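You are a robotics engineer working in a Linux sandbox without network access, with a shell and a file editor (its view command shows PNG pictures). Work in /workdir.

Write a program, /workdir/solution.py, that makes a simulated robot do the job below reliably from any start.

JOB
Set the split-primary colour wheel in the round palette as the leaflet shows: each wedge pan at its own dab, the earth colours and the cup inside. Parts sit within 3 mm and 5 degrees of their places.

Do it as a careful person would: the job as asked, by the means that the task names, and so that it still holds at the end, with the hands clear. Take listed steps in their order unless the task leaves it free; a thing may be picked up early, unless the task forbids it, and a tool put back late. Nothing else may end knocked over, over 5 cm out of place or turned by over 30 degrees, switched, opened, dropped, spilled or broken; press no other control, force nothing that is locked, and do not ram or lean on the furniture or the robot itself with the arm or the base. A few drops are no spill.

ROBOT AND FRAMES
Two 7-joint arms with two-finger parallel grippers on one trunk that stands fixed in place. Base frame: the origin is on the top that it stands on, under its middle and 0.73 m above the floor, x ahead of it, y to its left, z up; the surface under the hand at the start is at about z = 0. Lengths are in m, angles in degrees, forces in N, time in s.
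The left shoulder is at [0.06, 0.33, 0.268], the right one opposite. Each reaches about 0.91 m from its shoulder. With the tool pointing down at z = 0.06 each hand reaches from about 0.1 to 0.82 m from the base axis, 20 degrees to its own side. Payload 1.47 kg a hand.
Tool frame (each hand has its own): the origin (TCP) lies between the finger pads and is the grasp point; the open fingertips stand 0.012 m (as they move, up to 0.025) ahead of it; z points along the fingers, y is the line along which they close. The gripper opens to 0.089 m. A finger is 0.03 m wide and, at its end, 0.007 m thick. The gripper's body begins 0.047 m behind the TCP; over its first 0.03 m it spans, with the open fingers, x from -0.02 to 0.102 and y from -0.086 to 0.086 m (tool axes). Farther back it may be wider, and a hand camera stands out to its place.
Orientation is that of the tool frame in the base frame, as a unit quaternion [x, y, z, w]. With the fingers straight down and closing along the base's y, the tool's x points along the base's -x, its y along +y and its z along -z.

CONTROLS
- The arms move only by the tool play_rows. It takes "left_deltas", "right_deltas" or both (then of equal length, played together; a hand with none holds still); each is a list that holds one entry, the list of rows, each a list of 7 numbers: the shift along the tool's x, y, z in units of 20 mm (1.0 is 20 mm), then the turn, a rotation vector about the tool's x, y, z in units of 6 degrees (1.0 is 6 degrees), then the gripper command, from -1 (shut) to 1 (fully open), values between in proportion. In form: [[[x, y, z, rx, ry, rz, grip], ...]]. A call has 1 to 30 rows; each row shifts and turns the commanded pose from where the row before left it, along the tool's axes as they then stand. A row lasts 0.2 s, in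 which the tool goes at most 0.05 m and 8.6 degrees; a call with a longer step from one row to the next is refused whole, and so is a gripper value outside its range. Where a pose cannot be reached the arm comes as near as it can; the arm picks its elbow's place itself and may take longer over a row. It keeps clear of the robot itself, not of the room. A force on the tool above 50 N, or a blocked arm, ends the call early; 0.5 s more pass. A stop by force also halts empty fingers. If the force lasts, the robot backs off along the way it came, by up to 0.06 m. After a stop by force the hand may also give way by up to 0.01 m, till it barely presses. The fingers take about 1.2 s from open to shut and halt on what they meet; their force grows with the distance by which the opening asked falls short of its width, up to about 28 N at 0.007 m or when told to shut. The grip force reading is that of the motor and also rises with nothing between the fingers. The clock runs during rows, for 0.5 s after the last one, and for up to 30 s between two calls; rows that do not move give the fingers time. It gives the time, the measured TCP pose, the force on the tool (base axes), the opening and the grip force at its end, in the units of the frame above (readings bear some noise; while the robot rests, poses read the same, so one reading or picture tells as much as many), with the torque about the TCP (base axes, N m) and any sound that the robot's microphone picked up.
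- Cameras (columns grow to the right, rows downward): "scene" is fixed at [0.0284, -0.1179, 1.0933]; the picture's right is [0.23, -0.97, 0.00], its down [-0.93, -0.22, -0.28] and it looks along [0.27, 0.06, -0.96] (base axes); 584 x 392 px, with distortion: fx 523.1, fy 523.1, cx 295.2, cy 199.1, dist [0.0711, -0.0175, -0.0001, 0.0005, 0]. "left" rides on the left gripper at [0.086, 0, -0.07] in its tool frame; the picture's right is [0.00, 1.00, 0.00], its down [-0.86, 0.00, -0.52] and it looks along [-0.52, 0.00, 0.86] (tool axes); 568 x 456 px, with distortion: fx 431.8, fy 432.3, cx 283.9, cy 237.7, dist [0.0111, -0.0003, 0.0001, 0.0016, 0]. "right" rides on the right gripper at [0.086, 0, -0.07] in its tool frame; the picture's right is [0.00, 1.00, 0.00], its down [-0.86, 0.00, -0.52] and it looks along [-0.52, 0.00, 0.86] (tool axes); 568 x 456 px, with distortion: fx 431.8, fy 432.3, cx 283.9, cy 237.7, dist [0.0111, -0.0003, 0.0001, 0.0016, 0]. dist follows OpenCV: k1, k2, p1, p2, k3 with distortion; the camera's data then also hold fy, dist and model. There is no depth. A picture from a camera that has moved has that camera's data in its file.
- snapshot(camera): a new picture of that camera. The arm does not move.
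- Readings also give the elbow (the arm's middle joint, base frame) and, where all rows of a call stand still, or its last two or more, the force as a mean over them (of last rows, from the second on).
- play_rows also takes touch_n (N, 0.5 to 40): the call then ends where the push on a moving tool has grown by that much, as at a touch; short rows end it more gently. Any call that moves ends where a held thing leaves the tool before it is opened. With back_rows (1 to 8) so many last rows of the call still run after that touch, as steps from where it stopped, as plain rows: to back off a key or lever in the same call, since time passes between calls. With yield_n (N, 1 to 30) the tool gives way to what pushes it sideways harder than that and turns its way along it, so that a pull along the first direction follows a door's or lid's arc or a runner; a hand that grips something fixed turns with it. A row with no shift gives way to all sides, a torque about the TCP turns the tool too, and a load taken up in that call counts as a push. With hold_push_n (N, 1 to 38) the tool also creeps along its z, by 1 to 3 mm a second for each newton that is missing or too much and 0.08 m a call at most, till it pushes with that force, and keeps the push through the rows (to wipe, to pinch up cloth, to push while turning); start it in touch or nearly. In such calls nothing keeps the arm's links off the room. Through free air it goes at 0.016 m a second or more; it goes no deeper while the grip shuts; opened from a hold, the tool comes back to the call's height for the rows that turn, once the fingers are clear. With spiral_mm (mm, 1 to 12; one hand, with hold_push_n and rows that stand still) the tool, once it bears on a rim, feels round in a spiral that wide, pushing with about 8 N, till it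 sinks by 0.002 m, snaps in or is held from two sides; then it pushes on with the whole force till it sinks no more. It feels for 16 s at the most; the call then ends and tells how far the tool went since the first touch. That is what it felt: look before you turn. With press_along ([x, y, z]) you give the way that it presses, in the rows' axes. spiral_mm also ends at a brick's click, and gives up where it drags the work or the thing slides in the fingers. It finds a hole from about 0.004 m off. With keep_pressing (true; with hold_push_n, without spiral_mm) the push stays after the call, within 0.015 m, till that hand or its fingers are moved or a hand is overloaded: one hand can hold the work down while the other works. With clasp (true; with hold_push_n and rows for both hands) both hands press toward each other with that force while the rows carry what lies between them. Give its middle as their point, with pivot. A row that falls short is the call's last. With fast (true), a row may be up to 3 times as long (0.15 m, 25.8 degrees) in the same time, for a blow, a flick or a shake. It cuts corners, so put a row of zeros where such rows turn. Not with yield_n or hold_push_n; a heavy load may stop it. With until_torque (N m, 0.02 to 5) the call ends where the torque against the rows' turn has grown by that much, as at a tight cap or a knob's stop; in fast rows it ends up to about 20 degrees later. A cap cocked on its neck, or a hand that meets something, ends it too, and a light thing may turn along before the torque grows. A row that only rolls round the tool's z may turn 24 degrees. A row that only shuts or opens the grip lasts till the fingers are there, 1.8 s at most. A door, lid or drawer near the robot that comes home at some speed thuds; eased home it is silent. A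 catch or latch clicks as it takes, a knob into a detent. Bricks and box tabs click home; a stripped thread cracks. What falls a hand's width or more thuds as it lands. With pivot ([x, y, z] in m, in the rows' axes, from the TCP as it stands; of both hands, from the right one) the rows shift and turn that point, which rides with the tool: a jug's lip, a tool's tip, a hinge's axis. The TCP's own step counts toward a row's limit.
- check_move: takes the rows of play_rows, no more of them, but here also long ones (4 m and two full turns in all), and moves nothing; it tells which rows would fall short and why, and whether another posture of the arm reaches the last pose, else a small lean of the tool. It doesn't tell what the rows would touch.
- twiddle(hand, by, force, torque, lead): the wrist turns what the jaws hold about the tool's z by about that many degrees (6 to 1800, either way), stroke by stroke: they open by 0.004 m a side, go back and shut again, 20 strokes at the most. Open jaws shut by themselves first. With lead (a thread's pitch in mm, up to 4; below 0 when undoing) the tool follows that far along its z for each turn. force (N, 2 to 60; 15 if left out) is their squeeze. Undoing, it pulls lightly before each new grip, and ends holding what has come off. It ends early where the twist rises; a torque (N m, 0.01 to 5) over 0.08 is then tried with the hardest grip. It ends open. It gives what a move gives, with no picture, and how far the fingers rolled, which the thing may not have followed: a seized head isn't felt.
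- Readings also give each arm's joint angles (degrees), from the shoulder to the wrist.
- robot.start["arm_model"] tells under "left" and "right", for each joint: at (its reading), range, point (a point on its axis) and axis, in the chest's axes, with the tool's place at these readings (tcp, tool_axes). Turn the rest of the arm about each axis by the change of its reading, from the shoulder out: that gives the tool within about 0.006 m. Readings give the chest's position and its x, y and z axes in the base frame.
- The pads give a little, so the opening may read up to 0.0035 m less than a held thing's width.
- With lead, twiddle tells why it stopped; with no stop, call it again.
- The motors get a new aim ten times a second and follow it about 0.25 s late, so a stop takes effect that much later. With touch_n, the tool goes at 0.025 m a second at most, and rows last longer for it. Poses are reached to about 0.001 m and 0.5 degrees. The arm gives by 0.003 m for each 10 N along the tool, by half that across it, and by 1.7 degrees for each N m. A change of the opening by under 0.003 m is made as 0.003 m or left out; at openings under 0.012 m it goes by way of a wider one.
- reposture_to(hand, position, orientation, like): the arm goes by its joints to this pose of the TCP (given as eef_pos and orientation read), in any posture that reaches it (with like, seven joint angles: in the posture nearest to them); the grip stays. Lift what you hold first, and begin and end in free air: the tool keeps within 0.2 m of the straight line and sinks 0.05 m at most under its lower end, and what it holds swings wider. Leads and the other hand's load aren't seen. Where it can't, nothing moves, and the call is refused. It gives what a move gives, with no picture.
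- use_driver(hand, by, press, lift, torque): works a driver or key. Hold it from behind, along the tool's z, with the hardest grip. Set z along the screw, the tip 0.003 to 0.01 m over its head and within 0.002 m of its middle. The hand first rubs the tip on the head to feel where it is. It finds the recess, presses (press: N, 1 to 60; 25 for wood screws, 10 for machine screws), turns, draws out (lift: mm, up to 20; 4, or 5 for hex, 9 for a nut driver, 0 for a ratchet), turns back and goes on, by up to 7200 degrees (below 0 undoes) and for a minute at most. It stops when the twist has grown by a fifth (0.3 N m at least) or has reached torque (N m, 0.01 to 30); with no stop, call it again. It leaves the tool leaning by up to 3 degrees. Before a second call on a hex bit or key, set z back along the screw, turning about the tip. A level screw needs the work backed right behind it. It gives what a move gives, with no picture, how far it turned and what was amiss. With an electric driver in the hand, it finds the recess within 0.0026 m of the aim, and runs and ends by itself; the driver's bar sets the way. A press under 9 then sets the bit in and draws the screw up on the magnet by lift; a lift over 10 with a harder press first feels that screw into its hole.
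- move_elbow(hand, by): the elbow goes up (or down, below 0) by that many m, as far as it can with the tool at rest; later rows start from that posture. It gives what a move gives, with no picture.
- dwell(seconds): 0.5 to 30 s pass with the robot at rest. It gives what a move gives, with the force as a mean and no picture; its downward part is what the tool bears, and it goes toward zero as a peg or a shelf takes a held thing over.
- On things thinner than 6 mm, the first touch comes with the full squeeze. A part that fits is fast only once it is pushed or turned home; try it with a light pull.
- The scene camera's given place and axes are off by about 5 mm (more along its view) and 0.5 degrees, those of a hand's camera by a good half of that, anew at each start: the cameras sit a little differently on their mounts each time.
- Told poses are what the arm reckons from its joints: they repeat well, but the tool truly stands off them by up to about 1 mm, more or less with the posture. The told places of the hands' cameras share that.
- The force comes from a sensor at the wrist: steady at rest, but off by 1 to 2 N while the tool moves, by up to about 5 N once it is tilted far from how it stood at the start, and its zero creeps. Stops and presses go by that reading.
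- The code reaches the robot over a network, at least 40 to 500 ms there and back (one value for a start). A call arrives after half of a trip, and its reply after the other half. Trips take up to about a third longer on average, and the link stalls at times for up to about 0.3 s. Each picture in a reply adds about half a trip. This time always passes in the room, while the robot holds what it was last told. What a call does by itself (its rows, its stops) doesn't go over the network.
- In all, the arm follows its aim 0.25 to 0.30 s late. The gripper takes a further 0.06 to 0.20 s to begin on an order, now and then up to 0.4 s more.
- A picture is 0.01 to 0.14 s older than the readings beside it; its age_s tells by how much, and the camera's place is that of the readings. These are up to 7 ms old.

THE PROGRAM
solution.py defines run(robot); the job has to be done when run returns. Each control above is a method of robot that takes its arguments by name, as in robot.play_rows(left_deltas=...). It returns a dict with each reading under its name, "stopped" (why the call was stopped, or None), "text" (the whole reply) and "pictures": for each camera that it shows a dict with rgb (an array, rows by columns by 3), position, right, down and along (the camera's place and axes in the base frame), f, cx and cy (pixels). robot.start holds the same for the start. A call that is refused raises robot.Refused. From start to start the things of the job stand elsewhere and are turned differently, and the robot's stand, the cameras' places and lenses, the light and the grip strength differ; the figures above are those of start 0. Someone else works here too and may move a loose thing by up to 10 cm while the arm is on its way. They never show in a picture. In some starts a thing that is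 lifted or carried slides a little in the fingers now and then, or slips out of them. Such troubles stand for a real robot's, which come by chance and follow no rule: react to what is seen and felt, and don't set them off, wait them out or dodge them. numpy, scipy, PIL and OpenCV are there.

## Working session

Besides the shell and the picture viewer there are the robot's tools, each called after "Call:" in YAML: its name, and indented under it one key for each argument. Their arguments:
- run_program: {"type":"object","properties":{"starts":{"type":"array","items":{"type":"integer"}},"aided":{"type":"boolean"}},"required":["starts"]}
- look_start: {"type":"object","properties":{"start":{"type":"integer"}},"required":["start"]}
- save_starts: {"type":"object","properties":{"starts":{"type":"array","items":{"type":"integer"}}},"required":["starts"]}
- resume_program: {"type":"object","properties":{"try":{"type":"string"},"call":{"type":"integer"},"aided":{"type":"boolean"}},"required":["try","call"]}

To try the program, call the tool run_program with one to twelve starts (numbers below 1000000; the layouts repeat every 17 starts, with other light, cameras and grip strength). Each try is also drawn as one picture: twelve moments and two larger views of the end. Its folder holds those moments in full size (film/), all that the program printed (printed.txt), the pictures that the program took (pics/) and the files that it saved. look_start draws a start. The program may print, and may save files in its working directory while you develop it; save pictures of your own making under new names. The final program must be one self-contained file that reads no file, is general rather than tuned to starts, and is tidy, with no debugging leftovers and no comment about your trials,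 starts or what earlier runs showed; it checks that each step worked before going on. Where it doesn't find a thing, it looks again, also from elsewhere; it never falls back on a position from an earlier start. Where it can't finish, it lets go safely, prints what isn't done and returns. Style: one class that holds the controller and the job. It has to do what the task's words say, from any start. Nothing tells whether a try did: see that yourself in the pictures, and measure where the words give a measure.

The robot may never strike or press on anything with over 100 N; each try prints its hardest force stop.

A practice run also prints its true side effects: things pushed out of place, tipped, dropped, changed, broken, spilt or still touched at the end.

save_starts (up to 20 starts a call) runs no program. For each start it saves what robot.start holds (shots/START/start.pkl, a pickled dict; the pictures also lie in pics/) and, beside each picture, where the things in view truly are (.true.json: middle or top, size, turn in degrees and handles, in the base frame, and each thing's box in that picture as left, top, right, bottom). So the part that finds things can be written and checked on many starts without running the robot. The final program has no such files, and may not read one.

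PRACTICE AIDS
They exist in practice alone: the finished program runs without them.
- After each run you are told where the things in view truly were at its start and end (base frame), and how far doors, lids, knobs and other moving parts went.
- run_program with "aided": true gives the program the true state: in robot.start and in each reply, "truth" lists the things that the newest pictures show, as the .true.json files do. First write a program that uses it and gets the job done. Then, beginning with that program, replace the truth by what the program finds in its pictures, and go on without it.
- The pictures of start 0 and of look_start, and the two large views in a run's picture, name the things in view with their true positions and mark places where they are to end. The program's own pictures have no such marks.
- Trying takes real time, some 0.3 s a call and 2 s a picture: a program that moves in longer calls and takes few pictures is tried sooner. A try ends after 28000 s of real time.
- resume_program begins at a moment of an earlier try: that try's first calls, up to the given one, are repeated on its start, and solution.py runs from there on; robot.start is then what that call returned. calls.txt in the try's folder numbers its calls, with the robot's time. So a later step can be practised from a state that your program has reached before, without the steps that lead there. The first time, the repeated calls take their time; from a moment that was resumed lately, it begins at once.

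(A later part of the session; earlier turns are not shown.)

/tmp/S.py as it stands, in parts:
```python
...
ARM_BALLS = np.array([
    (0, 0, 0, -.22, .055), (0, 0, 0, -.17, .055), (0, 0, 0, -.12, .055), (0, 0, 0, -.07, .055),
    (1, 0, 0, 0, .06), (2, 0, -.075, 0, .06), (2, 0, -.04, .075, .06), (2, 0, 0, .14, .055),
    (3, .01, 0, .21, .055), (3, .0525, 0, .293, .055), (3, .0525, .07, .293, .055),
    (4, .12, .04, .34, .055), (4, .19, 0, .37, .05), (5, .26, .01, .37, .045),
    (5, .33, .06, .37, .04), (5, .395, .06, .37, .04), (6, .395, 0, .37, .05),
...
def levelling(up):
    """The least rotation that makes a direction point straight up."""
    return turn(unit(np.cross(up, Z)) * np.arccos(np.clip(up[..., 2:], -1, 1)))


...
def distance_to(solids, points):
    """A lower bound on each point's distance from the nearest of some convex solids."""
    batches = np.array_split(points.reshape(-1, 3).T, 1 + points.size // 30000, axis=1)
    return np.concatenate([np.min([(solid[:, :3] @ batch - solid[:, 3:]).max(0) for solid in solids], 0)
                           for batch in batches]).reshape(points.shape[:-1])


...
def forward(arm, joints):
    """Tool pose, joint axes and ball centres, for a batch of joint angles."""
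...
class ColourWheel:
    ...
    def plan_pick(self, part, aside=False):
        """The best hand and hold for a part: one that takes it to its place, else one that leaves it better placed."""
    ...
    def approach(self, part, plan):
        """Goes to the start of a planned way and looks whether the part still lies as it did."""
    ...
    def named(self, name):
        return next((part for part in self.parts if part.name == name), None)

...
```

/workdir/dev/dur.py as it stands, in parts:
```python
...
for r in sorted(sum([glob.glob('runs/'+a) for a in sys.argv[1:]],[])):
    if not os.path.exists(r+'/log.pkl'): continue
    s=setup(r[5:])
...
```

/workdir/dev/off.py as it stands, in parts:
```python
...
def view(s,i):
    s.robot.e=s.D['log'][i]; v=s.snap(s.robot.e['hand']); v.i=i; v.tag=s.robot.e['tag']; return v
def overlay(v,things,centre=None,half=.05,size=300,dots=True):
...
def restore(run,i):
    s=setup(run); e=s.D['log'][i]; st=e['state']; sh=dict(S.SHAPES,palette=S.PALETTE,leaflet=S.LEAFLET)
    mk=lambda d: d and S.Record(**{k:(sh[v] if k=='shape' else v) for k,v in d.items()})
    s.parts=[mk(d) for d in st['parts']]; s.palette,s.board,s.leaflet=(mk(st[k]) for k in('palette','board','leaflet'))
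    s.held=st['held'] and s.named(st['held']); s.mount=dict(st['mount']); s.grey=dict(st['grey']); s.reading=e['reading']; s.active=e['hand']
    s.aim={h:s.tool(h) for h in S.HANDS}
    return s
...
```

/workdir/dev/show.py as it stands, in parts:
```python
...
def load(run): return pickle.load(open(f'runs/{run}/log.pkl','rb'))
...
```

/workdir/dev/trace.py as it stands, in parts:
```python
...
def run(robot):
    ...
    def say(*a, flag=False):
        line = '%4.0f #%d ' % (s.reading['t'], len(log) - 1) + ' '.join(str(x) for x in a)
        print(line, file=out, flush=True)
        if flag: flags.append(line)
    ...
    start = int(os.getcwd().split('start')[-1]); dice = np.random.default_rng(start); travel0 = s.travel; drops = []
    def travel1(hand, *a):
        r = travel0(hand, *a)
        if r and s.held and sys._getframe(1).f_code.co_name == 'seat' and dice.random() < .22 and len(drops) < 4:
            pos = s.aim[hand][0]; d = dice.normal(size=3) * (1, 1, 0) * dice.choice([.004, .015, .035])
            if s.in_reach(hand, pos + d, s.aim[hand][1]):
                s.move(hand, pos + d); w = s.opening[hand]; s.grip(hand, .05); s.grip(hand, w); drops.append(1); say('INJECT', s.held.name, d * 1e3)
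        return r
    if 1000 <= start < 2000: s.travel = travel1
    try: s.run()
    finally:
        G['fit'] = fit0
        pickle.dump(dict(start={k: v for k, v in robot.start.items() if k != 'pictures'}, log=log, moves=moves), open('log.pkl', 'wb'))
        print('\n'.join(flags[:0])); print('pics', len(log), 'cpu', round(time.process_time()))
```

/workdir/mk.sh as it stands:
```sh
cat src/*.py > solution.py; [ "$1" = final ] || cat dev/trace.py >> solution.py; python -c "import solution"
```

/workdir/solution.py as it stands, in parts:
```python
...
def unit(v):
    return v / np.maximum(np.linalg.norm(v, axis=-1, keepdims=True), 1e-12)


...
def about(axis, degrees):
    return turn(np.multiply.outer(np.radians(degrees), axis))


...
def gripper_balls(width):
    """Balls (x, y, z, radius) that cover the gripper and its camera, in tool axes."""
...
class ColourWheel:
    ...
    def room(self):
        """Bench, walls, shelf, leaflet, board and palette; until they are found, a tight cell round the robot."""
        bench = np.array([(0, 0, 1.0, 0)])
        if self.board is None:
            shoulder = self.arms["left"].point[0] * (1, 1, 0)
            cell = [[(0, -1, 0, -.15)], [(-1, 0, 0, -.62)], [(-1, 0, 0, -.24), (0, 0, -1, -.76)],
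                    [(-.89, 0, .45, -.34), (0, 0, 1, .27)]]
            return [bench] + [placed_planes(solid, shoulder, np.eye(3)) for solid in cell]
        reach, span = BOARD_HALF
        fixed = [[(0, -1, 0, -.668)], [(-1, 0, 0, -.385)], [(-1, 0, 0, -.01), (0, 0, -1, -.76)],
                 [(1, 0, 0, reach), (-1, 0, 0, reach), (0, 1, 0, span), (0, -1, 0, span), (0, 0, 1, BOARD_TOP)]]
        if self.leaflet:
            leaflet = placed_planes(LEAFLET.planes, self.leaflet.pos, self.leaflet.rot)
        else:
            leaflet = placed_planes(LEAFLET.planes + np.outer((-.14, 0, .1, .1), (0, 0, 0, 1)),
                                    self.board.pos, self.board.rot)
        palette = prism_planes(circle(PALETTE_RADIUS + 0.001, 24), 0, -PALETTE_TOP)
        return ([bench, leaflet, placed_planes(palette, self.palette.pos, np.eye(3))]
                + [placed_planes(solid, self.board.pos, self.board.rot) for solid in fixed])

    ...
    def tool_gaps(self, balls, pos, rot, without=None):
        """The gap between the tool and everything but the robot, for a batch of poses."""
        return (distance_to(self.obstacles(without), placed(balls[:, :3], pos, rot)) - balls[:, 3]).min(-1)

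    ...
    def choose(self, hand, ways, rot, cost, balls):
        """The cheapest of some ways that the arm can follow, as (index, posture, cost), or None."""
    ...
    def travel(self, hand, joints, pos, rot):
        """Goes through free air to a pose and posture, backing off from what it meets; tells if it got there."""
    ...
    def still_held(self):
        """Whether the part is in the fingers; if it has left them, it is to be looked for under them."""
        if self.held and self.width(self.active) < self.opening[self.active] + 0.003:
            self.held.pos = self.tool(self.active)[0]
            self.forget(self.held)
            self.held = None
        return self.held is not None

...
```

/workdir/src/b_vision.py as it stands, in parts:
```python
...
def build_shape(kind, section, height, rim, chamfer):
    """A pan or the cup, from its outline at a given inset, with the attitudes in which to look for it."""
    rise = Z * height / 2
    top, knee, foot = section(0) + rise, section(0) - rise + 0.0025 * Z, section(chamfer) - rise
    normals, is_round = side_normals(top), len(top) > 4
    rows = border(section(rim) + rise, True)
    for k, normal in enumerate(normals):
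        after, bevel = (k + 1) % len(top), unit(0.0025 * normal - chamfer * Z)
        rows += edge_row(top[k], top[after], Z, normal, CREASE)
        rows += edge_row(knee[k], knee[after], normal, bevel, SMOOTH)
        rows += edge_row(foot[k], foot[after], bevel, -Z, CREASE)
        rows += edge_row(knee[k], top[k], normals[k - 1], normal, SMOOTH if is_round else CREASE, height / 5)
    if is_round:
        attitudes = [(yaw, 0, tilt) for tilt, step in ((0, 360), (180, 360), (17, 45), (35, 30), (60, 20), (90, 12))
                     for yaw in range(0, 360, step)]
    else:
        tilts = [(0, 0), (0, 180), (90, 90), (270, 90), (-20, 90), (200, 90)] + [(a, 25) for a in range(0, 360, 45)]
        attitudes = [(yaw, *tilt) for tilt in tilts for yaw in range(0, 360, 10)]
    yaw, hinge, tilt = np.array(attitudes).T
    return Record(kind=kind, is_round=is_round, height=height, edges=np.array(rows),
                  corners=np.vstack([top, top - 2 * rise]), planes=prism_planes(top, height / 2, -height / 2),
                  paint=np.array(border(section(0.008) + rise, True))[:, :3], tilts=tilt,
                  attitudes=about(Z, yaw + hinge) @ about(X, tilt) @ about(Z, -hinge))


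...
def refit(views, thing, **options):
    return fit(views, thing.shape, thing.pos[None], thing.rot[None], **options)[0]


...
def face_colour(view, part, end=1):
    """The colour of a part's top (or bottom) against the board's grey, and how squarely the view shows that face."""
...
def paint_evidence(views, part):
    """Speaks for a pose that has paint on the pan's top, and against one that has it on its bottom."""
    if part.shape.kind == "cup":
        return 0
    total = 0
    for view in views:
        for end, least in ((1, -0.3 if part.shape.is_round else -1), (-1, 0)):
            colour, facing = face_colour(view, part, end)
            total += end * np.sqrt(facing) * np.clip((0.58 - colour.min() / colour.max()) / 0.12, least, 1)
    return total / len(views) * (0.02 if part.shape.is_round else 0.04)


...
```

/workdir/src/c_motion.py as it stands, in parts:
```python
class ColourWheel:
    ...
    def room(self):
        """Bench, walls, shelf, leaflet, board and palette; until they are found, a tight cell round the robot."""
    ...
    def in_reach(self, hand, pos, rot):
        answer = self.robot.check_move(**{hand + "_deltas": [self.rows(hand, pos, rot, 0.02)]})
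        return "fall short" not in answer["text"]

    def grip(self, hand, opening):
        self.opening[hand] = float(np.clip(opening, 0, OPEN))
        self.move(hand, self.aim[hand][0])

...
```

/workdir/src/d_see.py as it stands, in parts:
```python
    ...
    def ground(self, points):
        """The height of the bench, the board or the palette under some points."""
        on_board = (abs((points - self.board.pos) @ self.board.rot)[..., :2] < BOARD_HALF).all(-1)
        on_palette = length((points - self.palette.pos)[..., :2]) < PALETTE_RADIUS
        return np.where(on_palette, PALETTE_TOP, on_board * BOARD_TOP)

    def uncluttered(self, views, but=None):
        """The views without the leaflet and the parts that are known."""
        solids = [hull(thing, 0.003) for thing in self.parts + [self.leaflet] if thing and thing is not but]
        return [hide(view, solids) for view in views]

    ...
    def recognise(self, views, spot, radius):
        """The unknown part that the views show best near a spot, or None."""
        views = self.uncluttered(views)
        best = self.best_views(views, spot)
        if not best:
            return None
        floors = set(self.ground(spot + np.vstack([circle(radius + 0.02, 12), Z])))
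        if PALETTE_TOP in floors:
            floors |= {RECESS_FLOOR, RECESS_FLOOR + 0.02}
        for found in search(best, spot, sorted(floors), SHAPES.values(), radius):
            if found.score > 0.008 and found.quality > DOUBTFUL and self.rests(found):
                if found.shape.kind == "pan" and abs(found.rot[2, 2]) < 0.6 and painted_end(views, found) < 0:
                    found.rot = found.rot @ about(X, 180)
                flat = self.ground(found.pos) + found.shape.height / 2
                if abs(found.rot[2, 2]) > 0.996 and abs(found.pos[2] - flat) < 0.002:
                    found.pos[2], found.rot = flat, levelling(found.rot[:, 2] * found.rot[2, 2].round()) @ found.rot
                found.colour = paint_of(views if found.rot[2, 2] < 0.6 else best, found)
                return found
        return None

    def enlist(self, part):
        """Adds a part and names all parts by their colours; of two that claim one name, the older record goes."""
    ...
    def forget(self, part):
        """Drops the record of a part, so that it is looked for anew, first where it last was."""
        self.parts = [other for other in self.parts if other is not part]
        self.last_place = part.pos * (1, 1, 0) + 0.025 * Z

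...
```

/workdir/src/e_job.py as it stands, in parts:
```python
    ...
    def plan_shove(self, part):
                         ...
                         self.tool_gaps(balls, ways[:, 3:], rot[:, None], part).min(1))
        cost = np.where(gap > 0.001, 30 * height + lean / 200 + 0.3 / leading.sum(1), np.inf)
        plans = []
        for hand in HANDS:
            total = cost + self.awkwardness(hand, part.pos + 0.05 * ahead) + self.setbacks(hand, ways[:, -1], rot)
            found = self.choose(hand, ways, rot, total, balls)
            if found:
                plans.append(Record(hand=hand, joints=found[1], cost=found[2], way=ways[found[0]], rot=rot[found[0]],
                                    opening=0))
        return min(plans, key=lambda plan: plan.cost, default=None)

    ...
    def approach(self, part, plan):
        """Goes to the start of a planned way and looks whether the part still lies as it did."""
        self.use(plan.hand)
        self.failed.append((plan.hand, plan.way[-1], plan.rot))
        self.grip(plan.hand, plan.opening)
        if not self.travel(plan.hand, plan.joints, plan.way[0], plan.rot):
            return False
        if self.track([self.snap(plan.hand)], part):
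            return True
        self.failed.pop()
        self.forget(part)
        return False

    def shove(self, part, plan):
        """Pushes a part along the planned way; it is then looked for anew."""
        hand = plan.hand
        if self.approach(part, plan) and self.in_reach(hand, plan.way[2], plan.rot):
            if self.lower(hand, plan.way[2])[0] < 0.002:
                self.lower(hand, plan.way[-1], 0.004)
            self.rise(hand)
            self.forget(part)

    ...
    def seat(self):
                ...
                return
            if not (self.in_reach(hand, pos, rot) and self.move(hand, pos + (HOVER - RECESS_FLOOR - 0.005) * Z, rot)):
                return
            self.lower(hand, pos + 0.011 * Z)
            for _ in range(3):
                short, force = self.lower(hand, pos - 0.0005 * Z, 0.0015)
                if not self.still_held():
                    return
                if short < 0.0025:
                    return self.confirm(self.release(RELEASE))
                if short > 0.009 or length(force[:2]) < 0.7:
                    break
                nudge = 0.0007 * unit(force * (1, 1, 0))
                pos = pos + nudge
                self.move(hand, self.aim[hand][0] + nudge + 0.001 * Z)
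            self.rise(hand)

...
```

```bash
cd /workdir && grep -vE "  track .* True|  pal True|inhand|rec .* None" runs/026_start113/trace.txt | awk '$1>200' | cut -c1-160 | head -90
```

```text
 220 #30 PLAN red sienna 0.0 right final True cost 1.9 w 0.030 open 0.046 tooltilt 0 up [0. 0. 1.] cpu 0.9
 249 #33 PLAN yellow ochre 0.0 right final True cost 1.9 w 0.030 open 0.046 tooltilt 0 up [0. 0. 1.] cpu 0.9
 275 #36 PLAN cool grey 0.0 right final True cost 1.7 w 0.030 open 0.046 tooltilt 0 up [0. 0. 1.] cpu 1.1
 290 #37 forget cool grey pick
 290 #37 NO PICK cool grey 0.0459
 306 #40   rec [ 325. -159.] pan [ 324.1 -161.4   22. ] t0.0 q0.80 s105 c[116. 120. 121.]
 306 #40   enlist cool grey 16
 306 #40 PLAN cool grey 0.0 right final True cost 1.7 w 0.030 open 0.046 tooltilt 0 up [0. 0. 1.] cpu 0.9
 334 #43 PLAN indigo 0.0 left final True cost 2.7 w 0.030 open 0.046 tooltilt 0 up [0. 0. 1.] cpu 1.1
 353 #44 REFUSED reposture_to it found no way there; nothing moved
 355 #44 REFUSED reposture_to it found no way there; nothing moved
 358 #44 REFUSED reposture_to it found no way there; nothing moved
 372 #46 PLAN sap green 0.0 right final True cost 1.9 w 0.030 open 0.046 tooltilt 0 up [0. 0. 1.] cpu 1.4
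 403 #49 PLAN steel cup 89.7 right final False cost 16.6 w 0.036 open 0.041 tooltilt 15 up [-0.1  0.5  0.9] cpu 0.5
 417 #50   spot (array([ 320.8, -135.1,   47.2]), 60.0, array([   8.,   16.,    0.,  131.,   41.,   84., -156.]))
 430 #50 forget steel cup set_down
 446 #53   rec [ 309. -125.] cup [ 322.9 -134.5   32. ] t0.0 q0.69 s79 c[40. 39. 36.]
 446 #53   enlist steel cup 16
 446 #53 PLAN steel cup 0.0 right final True cost 1.6 w 0.036 open 0.052 tooltilt 0 up [0. 0. 1.] cpu 1.0
 469 #55   lower seat short 3.0 [-0.1  0.1  1. ]
 479 #56   lower seat short 3.1 [-0.2  0.   0.9]
 489 #57   lower seat short 3.1 [-0.4 -0.1  0.7]
 500 #59 PLAN permanent rose 0.0 right final True cost 2.9 w 0.031 open 0.047 tooltilt 0 up [0. 0. 1.] cpu 0.2
 517 #60 REFUSED reposture_to it found no way there; nothing moved
 534 #62 PLAN scarlet 0.0 left final True cost 2.1 w 0.031 open 0.047 tooltilt 0 up [0. 0. 1.] cpu 0.1
 564 #65 PLAN lemon yellow 0.0 right final True cost 2.3 w 0.031 open 0.047 tooltilt 0 up [0. 0. 1.] cpu 0.1
 593 #68 PLAN gamboge 0.0 left final True cost 2.3 w 0.031 open 0.047 tooltilt 0 up [0. 0. 1.] cpu 0.2
 620 #71 PLAN phthalo blue 0.0 right final True cost 2.6 w 0.031 open 0.047 tooltilt 0 up [0. 0. 1.] cpu 0.2
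 650 #74 PLAN ultramarine 0.0 left final True cost 2.2 w 0.031 open 0.047 tooltilt 0 up [0. 0. 1.] cpu 0.1
 680 #77 PLAN mixed violet 0.0 right final True cost 2.0 w 0.031 open 0.047 tooltilt 0 up [0. 0. 1.] cpu 0.1
 709 #80 PLAN mixed green 86.9 None cpu 0.5
 709 #80 SHOVE mixed green ('left', array([178.5, 356.9,  28.6, 178.5, 296.9,  28.6]), 30.0) cpu 6.6
 723 #81   track mixed green False q0.28 free 0.51 moved [0.3 0.5 0. ]
 723 #81 forget mixed green approach
 737 #84   rec [173. 329.] wedge [171.  297.8  14.4] t92.4 q0.62 s76 cNone
 754 #87   rec [171. 298.] wedge [171.7 297.8  14.6] t86.6 q0.52 s78 c[149. 129.  90.]
 763 #89   rec [172. 298.] wedge [171.3 297.5  13.6] t87.1 q0.50 s69 c[160. 141. 101.]
 763 #89   enlist mixed green 16
 763 #89 PLAN mixed green 87.1 None cpu 0.5
 763 #89 SHOVE mixed green ('left', array([178.3, 356.5,  28.1, 178.3, 296.5,  28.1]), 30.0) cpu 7.4
 778 #90   track mixed green False q0.29 free 0.50 moved [0.7 0.9 0. ]
 778 #90 forget mixed green approach
 791 #93   rec [173. 329.] wedge [171.4 297.8  15. ] t92.1 q0.62 s74 cNone
 806 #96   rec [171. 298.] wedge [171.4 297.6  15.2] t92.4 q0.66 s76 cNone
 815 #98   rec [171. 298.] wedge [171.3 297.6  15.3] t92.2 q0.65 s74 cNone
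 815 #98   enlist mixed green 16
 815 #98 PLAN mixed green 92.2 None cpu 0.6
 815 #98 SHOVE mixed green ('left', array([177.5, 359.5,  26.7, 177.5, 299.5,  26.7]), 30.0) cpu 8.1
 830 #99   track mixed green False q0.41 free 0.38 moved [-1.3 -1.9 -0. ]
 830 #99 forget mixed green approach
 847 #102   rec [171. 329.] wedge [171.4 297.7  14.1] t86.4 q0.54 s71 c[166. 142.  93.]
 860 #105   rec [171. 298.] wedge [171.6 298.1  13.7] t87.2 q0.55 s79 c[200. 172. 122.]
 872 #107   rec [172. 298.] wedge [171.2 297.7  15.4] t91.3 q0.64 s66 cNone
 872 #107   enlist mixed green 16
 872 #107 PLAN mixed green 91.3 None cpu 0.5
 872 #107 SHOVE mixed green ('left', array([177.4, 359.7,  27. , 177.4, 299.7,  27. ]), 30.0) cpu 6.1
 885 #108   track mixed green False q0.43 free 0.33 moved [-1.7 -1.7  0. ]
 885 #108 forget mixed green approach
 900 #111   rec [173. 329.] wedge [171.7 297.7  14.4] t85.5 q0.53 s70 c[152. 130.  87.]
 914 #114   rec [172. 298.] wedge [171.3 297.7  15.2] t92.3 q0.65 s74 cNone
 924 #116   rec [171. 298.] wedge [171.3 297.7  15.5] t91.8 q0.65 s69 cNone
 924 #116   enlist mixed green 16
 924 #116 PLAN mixed green 91.8 None cpu 0.6
 924 #116 SHOVE mixed green ('left', array([177.5, 359.6,  27.1, 177.5, 299.6,  27.1]), 30.0) cpu 8.4
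 939 #117   track mixed green False q0.37 free 0.28 moved [ 2.7 -0.9  0. ]
 939 #117 forget mixed green approach
 952 #120   rec [173. 329.] wedge [171.3 297.7  14.9] t92.1 q0.64 s79 cNone
 968 #123   rec [171. 298.] wedge [171.5 297.7  15.5] t92.4 q0.65 s75 cNone
 976 #125   rec [171. 298.] wedge [170.7 297.8  15.7] t89.8 q0.66 s94 c[20. 79. 15.]
 976 #125   enlist mixed green 16
 976 #125 PLAN mixed green 89.8 left final False cost 17.9 w 0.020 open 0.036 tooltilt 60 up [-0.3  0.6  0.7] cpu 0.3
 993 #126   spot (array([406.1, 253.4,  58.2]), 47.69999999999999, array([ 36.,  25.,   0., 108., -25.,  89.,  66.]))
1007 #126 forget mixed green set_down
1022 #129   rec [398. 265.] wedge [393.7 259.4  29.7] t81.3 q0.34 s30 c[ 18. 127.  28.]
1032 #131   rec [394. 259.] wedge [389.6 260.   27.4] t77.7 q0.38 s45 c[ 14. 106.  20.]
1032 #131   enlist mixed green 16
1032 #131 PLAN mixed green 77.7 left final False cost 16.1 w 0.020 open 0.036 tooltilt 12 up [-0.7  0.   0.7] cpu 0.2
1038 #132   track mixed green False q0.34 free 0.70 moved [ 1.8  0.8 -0. ]
1038 #132 forget mixed green approach
1038 #132 NO PICK mixed green 0.036
1055 #135   rec [391. 289.] wedge [388.4 263.3  25.5] t175.0 q0.33 s22 cNone
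1055 #135   rec [371. 235.] wedge [388.4 263.3  25.5] t175.0 q0.33 s22 cNone
1070 #138   rec [388. 263.] wedge [389.6 261.1  25.2] t170.2 q0.35 s11 cNone
1070 #138   enlist mixed green 16
1070 #138 PLAN mixed green 170.2 left final False cost 24.4 w 0.031 open 0.047 tooltilt 13 up [-0.1 -0.1 -1. ] cpu 0.1
1082 #139   spot (array([395. , 382.2,  47.5]), 12.599999999999994, array([ -7., -22.,   0., 164., -14.,  28.,  85.]))
1090 #139 forget mixed green set_down
1106 #142   rec [398. 385.] wedge [386.9 387.6  27.7] t91.3 q0.68 s97 c[24. 96. 25.]
1118 #144   rec [387. 388.] wedge [387.  388.1  27.7] t91.5 q0.67 s116 c[11. 88. 16.]
1118 #144   enlist mixed green 16
```

```bash
cd /workdir && cat > /tmp/t5.py <<'E'
from dev.off import *
s=restore('026_start113',87)
rows=[]
for idx,spot in (((85,86,87,88,89),(.171,.298,.015)),((127,128,129,130,131),(.39,.26,.027)),((133,134,135,136,137),(.39,.26,.027))):
    s=restore('026_start113',idx[0]); V=[view(s,i) for i in idx]; spot=np.array(spot)
    f=s.recognise(V[:3],spot,.03)
    rows.append(np.hstack([overlay(v,[f] if f else [],spot,.06,290) for v in V]))
cv2.imwrite('/tmp/o.png',np.vstack(rows))
E
python /tmp/t5.py; awk '$1>=455 && $1<=500' runs/026_start113/trace.txt | cut -c1-150; awk '$1>=880' runs/025_start109/trace.txt | cut -c1-150 | head -22
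```

```text
 461 #55   inhand q0.78 free 0.78 d1.0 [-1.  -0.6  0.2] [-0.  0. -0.] 0.0353
 461 #55   pal True q0.85 [ 0.1 -0.4  0. ]
 469 #55   lower seat short 3.0 [-0.1  0.1  1. ]
 472 #56   inhand q0.72 free 0.74 d0.2 [0. 0. 0.] [0. 0. 0.] 0.0353
 472 #56   pal True q0.83 [-0.1  0.2  0. ]
 479 #56   lower seat short 3.1 [-0.2  0.   0.9]
 482 #57   inhand q0.71 free 0.75 d0.2 [0. 0. 0.] [0. 0. 0.] 0.0353
 482 #57   pal True q0.84 [ 0.3 -0.2  0. ]
 489 #57   lower seat short 3.1 [-0.4 -0.1  0.7]
 492 #58   inhand q0.75 free 0.74 d0.5 [0. 0. 0.] [0. 0. 0.] 0.0353
 492 #58   pal True q0.84 [0.  0.3 0. ]
 500 #59   track steel cup True q0.60 free 0.51 moved [-0.4 -0.7 -0. ] off [-0.4 -0.7 -0. ]
 500 #59 PLAN permanent rose 0.0 right final True cost 2.9 w 0.031 open 0.047 tooltilt 0 up [0. 0. 1.] cpu 0.2
 884 #88   track mixed green True q0.89 free 0.89 moved [ 0.   0.3 -0. ]
 896 #89   inhand q0.76 free 0.79 d1.0 [-1.4 -0.7  0.6] [-0.  -0.1 -0. ] 0.0308
 896 #89   pal False q0.43 [0. 0. 0.]
 900 #90   pal True q0.73 [ 0.2 -0.8  0. ]
 904 #91   inhand q0.78 free 0.79 d0.2 [0. 0. 0.] [0. 0. 0.] 0.0308
 904 #91   pal True q0.42 [-0.1  1.5 -0. ]
 914 #92   track mixed green True q0.80 free 0.80 moved [ 0.3 -0.7 -0. ] off [ 0.3 -0.7 -0. ]
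 914 #92 PLAN mixed orange 0.0 right final True cost 1.9 w 0.031 open 0.047 tooltilt 0 up [0. 0. 1.] cpu 0.1
 924 #93   track mixed orange True q0.87 free 0.88 moved [-0.2 -0.  -0. ]
 937 #94   inhand q0.63 free 0.65 d0.8 [0. 0. 0.] [0. 0. 0.] 0.0308
 937 #94   pal False q0.41 [0. 0. 0.]
 942 #95   pal True q0.69 [-0.7 -0.6 -0. ]
 946 #96   inhand q0.61 free 0.64 d0.9 [0. 0. 0.] [0. 0. 0.] 0.0308
 946 #96   pal False q0.41 [0. 0. 0.]
 957 #97   track mixed orange True q0.68 free 0.68 moved [-0.2 -0.4 -0. ] off [-0.2 -0.4 -0. ]
 974 #100   pal True q0.91 [ 0.1  0.2 -0. ]
 974 #100   track mixed green True q0.79 free 0.80 moved [-0.1  0.3 -0. ] off [ 0.2 -0.4 -0. ]
 974 #100   track sap green True q0.79 free 0.79 moved [-0.3  0.1 -0. ] off [0.3 0.  0. ]
 974 #100   track red sienna True q0.77 free 0.77 moved [-0.3  0.1 -0. ] off [0.5 0.4 0. ]
 974 #100   track raw umber True q0.76 free 0.76 moved [-0.3 -0.2 -0. ] off [ 0.1 -0.3 -0. ]
 974 #100   track mixed orange True q0.76 free 0.76 moved [-0.2 -0.1 -0. ] off [-0.4 -0.4 -0. ]
 974 #100   track mixed violet True q0.80 free 0.80 moved [-0.1 -0.  -0. ] off [ 0.8 -0.2 -0. ]
```

View /tmp/o.png

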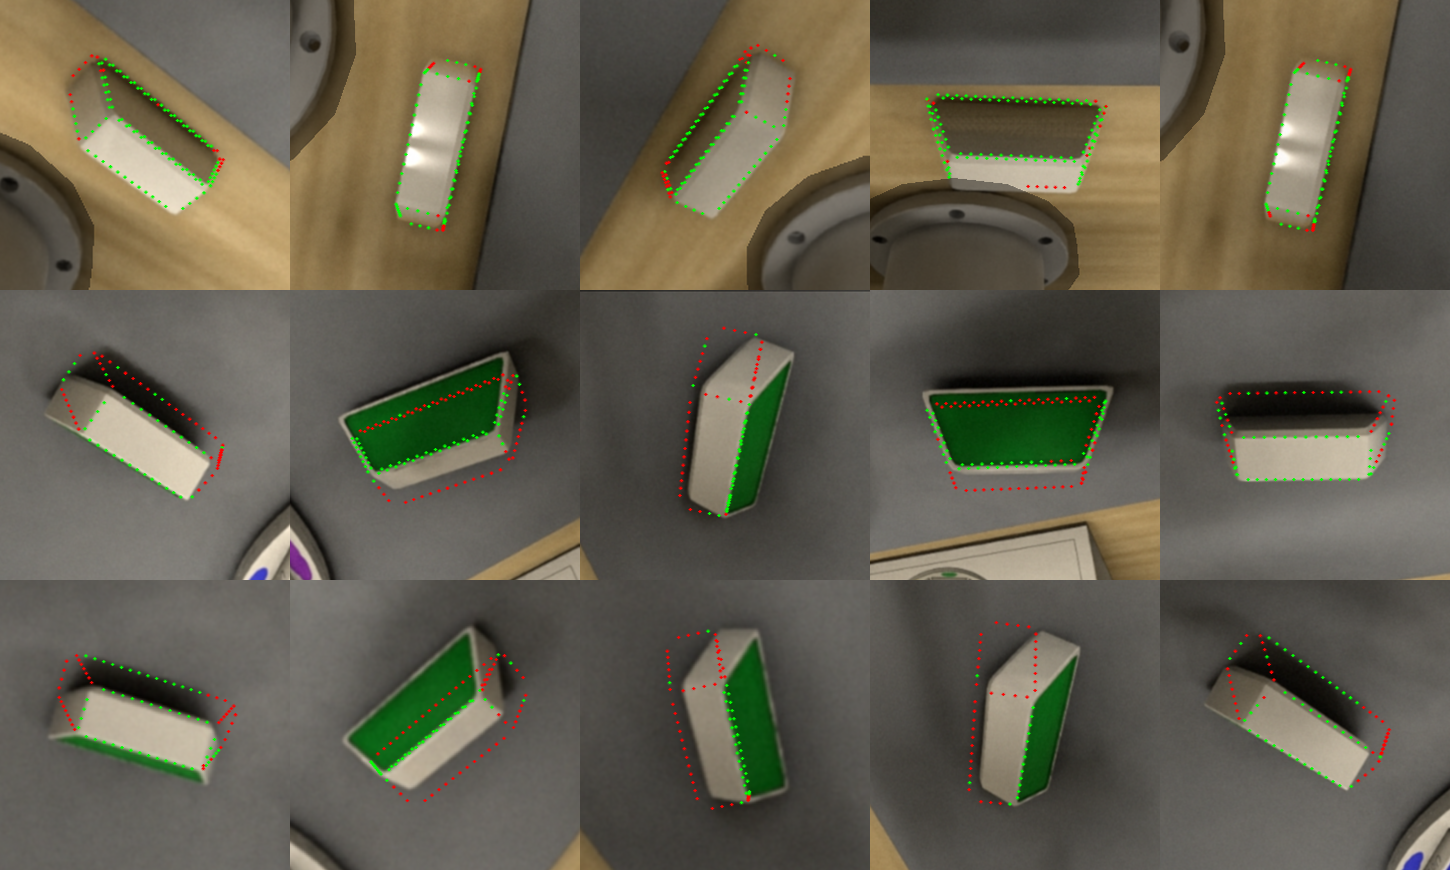

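```bash
cd /workdir && cat > /tmp/e.py <<'E'
from dev.ed import *
sub("""        tilts = [(0, 0), (0, 180), (90, 90), (270, 90), (-20, 90), (200, 90)] + [(a, 25) for a in range(0, 360, 45)]
""","""        tilts = [(0, 0), (0, 180), (-20, 90), (200, 90)] + [(hinge, 25) for hinge in range(0, 360, 45)]
        tilts += [(hinge, tilt) for hinge in (90, 270) for tilt in (58, 90, 155)]
""")
sub("""    total = 0
    for view in views:
        for end, least in ((1, -0.3 if part.shape.is_round else -1), (-1, 0)):
            colour, facing = face_colour(view, part, end)
            total += end * np.sqrt(facing) * np.clip((0.58 - colour.min() / colour.max()) / 0.12, least, 1)
    return total / len(views) * (0.02 if part.shape.is_round else 0.04)
""","""    palest, if_bare, weight = (0.58, -0.3, 0.02) if part.shape.is_round else (0.48, -1, 0.04)
    total = 0
    for view in views:
        for end, least in ((1, if_bare), (-1, 0)):
            colour, facing = face_colour(view, part, end)
            total += end * np.sqrt(facing) * np.clip((palest - colour.min() / colour.max()) / 0.12, least, 1)
    return weight * total / len(views)
""")
sub("""        self.failed.pop()
        self.forget(part)
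        return False

    def shove""","""        self.forget(part)
        return False

    def shove""")
sub("if short < 0.0025:","if short < 0.0035:")
E
python /tmp/e.py; cat > /tmp/t5.py <<'E'
from dev.off import *
tilt=lambda r: round(float(np.degrees(np.arccos(r[2,2]))),1)
for a,spot in [(i,(.172,.31,.015)) for i in (82,85,91,94,100,103,109,112,118,121)]+[(i,(.39,.26,.027)) for i in (127,133,136)]:
    s=restore('026_start113',a); V=[view(s,i) for i in range(a,a+3)]; spot=np.array(spot)
    f=s.recognise(V,spot,.03); print(a,f.pos,tilt(f.rot),round(f.quality,2),round(f.score*1e3),f.colour)
T=[]
for i in (81,99,108,117):
    s=restore('026_start113',i); v=view(s,i); p=s.named('mixed green'); f=S.refit(s.uncluttered([v],p),p); print(i,f.seen,f.quality); T.append(overlay(v,[p],None,size=360))
cv2.imwrite('/tmp/o.png',np.hstack(T))
E
python /tmp/t5.py
```

```text
82 [0.171 0.298 0.014] 92.3 0.63 76 None
85 [0.171 0.298 0.015] 92.4 0.64 76 None
91 [0.171 0.298 0.015] 92.1 0.62 74 None
94 [0.171 0.298 0.015] 92.4 0.66 76 None
100 [0.171 0.298 0.014] 92.3 0.58 71 None
103 [0.171 0.298 0.015] 92.2 0.65 73 None
109 [0.171 0.298 0.015] 91.8 0.61 67 None
112 [0.171 0.298 0.015] 92.3 0.65 74 None
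118 [0.171 0.298 0.015] 92.1 0.64 79 None
121 [0.171 0.298 0.016] 92.4 0.65 75 None
127 [0.387 0.262 0.029] 56.7 0.72 156 [ 14.639 100.105  23.837]
133 [0.387 0.262 0.029] 55.8 0.69 150 [ 15.861 108.162  25.87 ]
136 [0.387 0.263 0.029] 56.1 0.72 157 [13.103 99.443 21.105]
81 0.3150834780066337 0.5061987524748123
99 0.03265832653802864 0.3770079304318359
108 0.030169611805427373 0.3304249584636991
117 0.02823222141993278 0.2788526907090742
```

View /tmp/o.png

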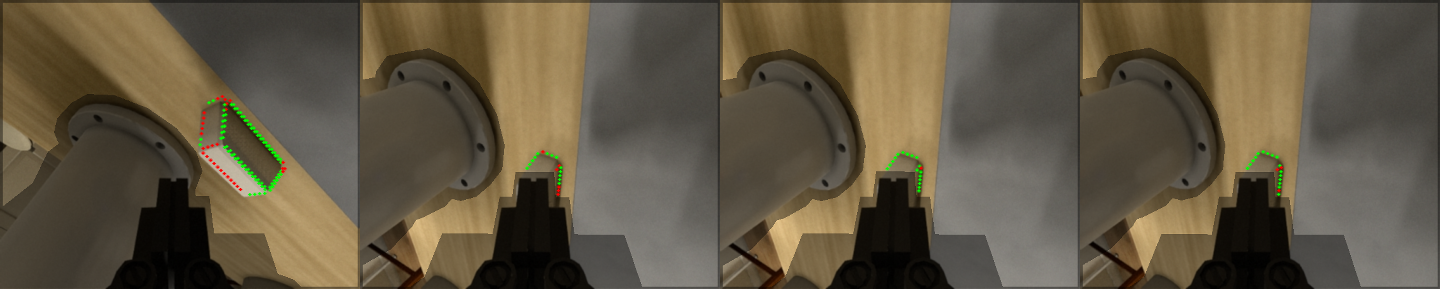

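```bash
cd /workdir && cat > /tmp/e.py <<'E'
from dev.ed import *
sub("""                flat = self.ground(found.pos) + found.shape.height / 2
                if abs(found.rot[2, 2]) > 0.996 and abs(found.pos[2] - flat) < 0.002:
                    found.pos[2], found.rot = flat, levelling(found.rot[:, 2] * found.rot[2, 2].round()) @ found.rot
""","""                under = min(found.shape.planes, key=lambda face: face[:3] @ found.rot[2])
                flat, up = self.ground(found.pos) + under[3], -found.rot @ under[:3]
                if up[2] > 0.996 and abs(found.pos[2] - flat) < 0.002:
                    found.pos[2], found.rot = flat, levelling(up) @ found.rot
""")
sub("                                    opening=0))","                                    opening=0.036))")
sub("""        if self.approach(part, plan) and self.in_reach(hand, plan.way[2], plan.rot):
""","""        if self.approach(part, plan) and self.in_reach(hand, plan.way[2], plan.rot):
            self.grip(hand, 0)
""")
E
python /tmp/e.py; cat > /tmp/t5.py <<'E'
from dev.off import *
tilt=lambda r: round(float(np.degrees(np.arccos(r[2,2]))),1)
for a,spot in [(i,(.172,.31,.015)) for i in (82,94)]+[(i,(.39,.26,.027)) for i in (127,)]:
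    s=restore('026_start113',a); V=[view(s,i) for i in range(a,a+3)]; spot=np.array(spot)
    f=s.recognise(V,spot,.03); print(a,f.pos,tilt(f.rot),round(f.quality,2),round(f.score*1e3),f.colour); s.enlist(f)
    p=s.plan_pick(f); print('  ',f.name,p and (p.hand,p.hold.final,round(p.cost,1),p.hold.up,p.rot[:,2]))
E
python /tmp/t5.py; awk '$1>=170 && $1<=260' runs/025_start103/trace.txt | grep -v "rec .* None" | cut -c1-150;  echo; awk '$1>=160 && $1<=240' runs/026_start117/trace.txt | grep -v "rec .* None" | cut -c1-150; head -8 runs/026_start118/trace.txt | cut -c1-200; sed -n 20,30p runs/026_start118/calls.txt | cut -c1-220
```

```text
82 [0.171 0.298 0.015] 90.0 0.63 76 None
   mixed green ('left', False, np.float64(18.1), array([-0.336,  0.583,  0.74 ]), array([ 0.041,  0.865, -0.5  ]))
94 [0.171 0.298 0.015] 90.0 0.66 76 None
   mixed green ('left', False, np.float64(18.1), array([-0.336,  0.583,  0.74 ]), array([ 0.041,  0.865, -0.5  ]))
127 [0.387 0.262 0.029] 56.7 0.72 156 [ 14.639 100.105  23.837]
   mixed green ('left', False, np.float64(17.0), array([-0.673,  0.   ,  0.74 ]), array([-0.523,  0.169, -0.835]))
 177 #28   track raw umber True q0.85 free 0.85 moved [ 0.2 -0.1 -0. ]
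 184 #28 STOP play_rows 111 stopped in row 5 (left hand): the held thing left the tool; the commanded pose is now the measured one [0.4382, 0.234, 0.0
 186 #28 forget raw umber still_held
 186 #28 NO PICK raw umber 0.0192
 202 #31   rec [443. 227.] pan [442.4 227.6  22. ] t0.0 q0.86 s139 c[64. 41. 21.]
 202 #31   enlist raw umber 16
 202 #31 PLAN raw umber 0.0 left final True cost 1.8 w 0.030 open 0.046 tooltilt 0 up [0. 0. 1.] cpu 0.8
 208 #32   track raw umber True q0.85 free 0.86 moved [-0.   0.2 -0. ]
 217 #32 forget raw umber pick
 217 #32 NO PICK raw umber 0.0452
 232 #35   pal True q0.72 [ 0.3  0.4 -0. ]
 232 #35   rec [365. 233.] pan [366.3 231.2  22. ] t0.0 q0.84 s124 c[73. 49. 27.]
 232 #35   enlist raw umber 16
 232 #35 PLAN raw umber 0.0 left final True cost 1.8 w 0.030 open 0.046 tooltilt 0 up [0. 0. 1.] cpu 0.8
 239 #36   track raw umber True q0.87 free 0.87 moved [ 0.2 -0.6 -0. ]
 251 #37   inhand q0.58 free 0.60 d0.2 [0. 0. 0.] [0. 0. 0.] 0.0291
 251 #37   pal True q0.84 [-0.1 -0.3 -0. ]

 167 #18 STOP play_rows 75 stopped in row 5 (left hand): the held thing left the tool; the commanded pose is now the measured one [0.4623, 0.3277, 0.0
 169 #18 forget raw umber still_held
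 169 #18 NO PICK raw umber 0.0224
 188 #21   pal True q0.79 [ 1.5  0.3 -0. ]
 188 #21   rec [467. 333.] pan [463.9 327.8  22. ] t0.0 q0.86 s140 c[72. 49. 26.]
 188 #21   enlist raw umber 16
 188 #21 PLAN raw umber 0.0 left final True cost 1.8 w 0.030 open 0.046 tooltilt 0 up [0. 0. 1.] cpu 0.8
 195 #22   track raw umber True q0.87 free 0.86 moved [-0.2  0.7 -0. ]
 203 #22 STOP play_rows 94 stopped in row 6 (left hand): the held thing left the tool; the commanded pose is now the measured one [0.4636, 0.3284, 0.1
 206 #22 forget raw umber still_held
 206 #22 NO PICK raw umber 0.0216
 225 #25   pal True q0.81 [-0.  -0.1 -0. ]
 225 #25   rec [459. 303.] pan [458.  303.8  22. ] t0.0 q0.85 s137 c[74. 51. 28.]
 225 #25   enlist raw umber 16
 225 #25 PLAN raw umber 0.0 left final True cost 1.8 w 0.030 open 0.046 tooltilt 0 up [0. 0. 1.] cpu 0.7
 232 #26   track raw umber True q0.82 free 0.81 moved [-0.   0.1 -0. ]
  42 #5 NEAR reposture_to 26 left gap 0.013 [113.2, -67.8, -23.3, 137.8, -23.4, 100.0, -53.5]
  80 #9 cal 6 [290.6 -44.7  27. ] 0.17 [ 2.6  0.2  3.6  2.6 -2.   0.8]
 122 #17 cal 5 [290.1 -45.3  27. ] -0.09 [-0.7 -0.6  1.4 -0.6  1.  -0.6]
 122 #17 leaflet leaflet [452.4 -17.2   0.1] t0.4 q0.71 s46 cNone
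 122 #17   rec [ 205. -399.] pan [ 207.3 -399.3   22. ] t0.0 q0.78 s116 c[142.  55.  26.]
 122 #17   enlist red sienna 1
 122 #17   rec [ 289. -425.] pan [ 290.1 -421.4   22. ] t0.0 q0.80 s119 c[ 85. 112.  29.]
 122 #17   enlist sap green 2
20 34.8 s snapshot
21 38.0 s reposture_to
22 39.3 s dwell
23 39.4 s snapshot
24 41.2 s reposture_to
25 42.5 s reposture_to
26 44.0 s reposture_to
27 45.2 s reposture_to
28 46.3 s reposture_to
29 47.5 s dwell
30 47.7 s snapshot
```

```bash
cd /workdir && cat > /tmp/t6.py <<'E'
from dev.off import *
s=restore('026_start118',9)
def gap(s,h,q): 
    b=S.forward(s.arms[h],np.radians(q)).balls[0]; return [round(float((S.distance_to([x],b)-S.ARM_BALLS[:,4])[5:].min()),3) for x in s.room()[1:]]
for m in s.D['moves']:
    if 21<=m['n']<=31: print(m['n'],np.round(m['like']),np.round(m['q1']),min(gap(s,m['hand'],m['like'])),gap(s,m['hand'],m['q1']))
import pickle
D=[]
for r in sorted(glob.glob('runs/02[456]*')):
    M=pickle.load(open(r+'/log.pkl','rb'))['moves']
    D+=[(abs(np.subtract(m['like'],m['q1'])).max(),m['gap'],r,m['n']) for m in M if m['like'] and not m['stopped']]
print(len(D),np.percentile([d[0] for d in D],[50,90,99,99.9,100]))
for d in sorted(D,reverse=True)[:8]: print(d)
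E
python /tmp/t6.py
```

```text
21 [  53.    1.    0.  118.    9.   67. -131.] [  56.    1.   -3.  118.    9.   67. -131.] 0.138 [0.227, 0.255, 0.241, 0.281, 0.137, 0.196]
24 [  78.  -23.  -11.  125.   -3.   79. -102.] [  76.  -23.  -10.  125.   -3.   79. -103.] 0.123 [0.385, 0.282, 0.142, 0.394, 0.125, 0.196]
25 [ 93. -42. -16. 130. -12.  88. -82.] [ 91. -42. -14. 130. -11.  88. -83.] 0.071 [0.442, 0.299, 0.07, 0.429, 0.106, 0.196]
26 [117. -69. -24. 138. -25. 101. -50.] [113. -68. -23. 138. -23. 100. -54.] 0.019 [0.304, 0.317, 0.013, 0.38, 0.11, 0.196]
27 [128. -82. -29. 141. -31. 108. -36.] [124. -80. -28. 142. -30. 105. -40.] 0.03 [0.229, 0.323, 0.018, 0.33, 0.138, 0.196]
28 [144. -97. -34. 145. -39. 115. -18.] [133. -90. -36. 146. -36. 108. -27.] 0.086 [0.173, 0.313, 0.043, 0.298, 0.181, 0.196]
31 [139. -74. -27. 124. -27. 115. -26.] [134. -72. -27. 124. -25. 113. -30.] 0.061 [0.23, 0.308, 0.063, 0.31, 0.06, 0.196]
3067 [ 1.315  4.867 12.818 27.53  35.804]
(np.float64(35.8038629046457), np.float64(0.13844451826025334), 'runs/026_start111', 13)
(np.float64(34.2), np.float64(0.1389053420835034), 'runs/024_start1030', 15)
(np.float64(32.31268549809728), np.float64(0.13735836396116735), 'runs/024_start1007', 13)
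(np.float64(27.743829662769574), np.float64(0.13665416264788205), 'runs/026_start116', 14)
(np.float64(24.5), np.float64(0.1360364200532535), 'runs/025_start106', 14)
(np.float64(23.386805254749994), np.float64(0.1223944126059197), 'runs/025_start110', 249)
(np.float64(23.348923676044393), np.float64(0.13674254736647523), 'runs/025_start102', 14)
(np.float64(22.334540063063343), np.float64(0.15755961845898334), 'runs/024_start1022', 667)
```

```bash
cd /workdir && cat > /tmp/e.py <<'E'
from dev.ed import *
sub("[(-1, 0, 0, -.01), (0, 0, -1, -.76)]","[(-1, 0, 0, -.01), (0, 0, -1, -.75)]")
t=open('dev/trace.py').read()
t=t.replace("    if 1000 <= start < 2000: s.travel = travel1\n","""    if 1000 <= start < 2000: s.travel = travel1
    pick0 = s.pick
    def pick1(part, plan):
        r = pick0(part, plan); hand = plan.hand
        if r and dice.random() < .3 and len(drops) < 5:
            pos, rot = s.aim[hand]; pos = pos + dice.uniform(.02, .06) * Z; rot = about(unit(dice.normal(size=3) * (1, 1, 0)), dice.uniform(25, 50)) @ rot
            if s.choose(hand, pos[None, None], rot[None], np.zeros(1), gripper_balls(.05)) and s.tool_gaps(gripper_balls(.05), pos, rot) > .02:
                q = s.choose(hand, pos[None, None], rot[None], np.zeros(1), gripper_balls(.05))[1]
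                if s.travel(hand, q, pos, rot):
                    w = s.opening[hand]; s.grip(hand, w + .03); s.grip(hand, w); drops.append(1); say('INJECT', part.name); return s.still_held()
        return r
    if 2000 <= start < 3000: s.pick = pick1
""")
open('dev/trace.py','w').write(t)
E
python /tmp/e.py; sh mk.sh; python -c "import solution"; grep -c pick1 solution.py
```

```text
2
```

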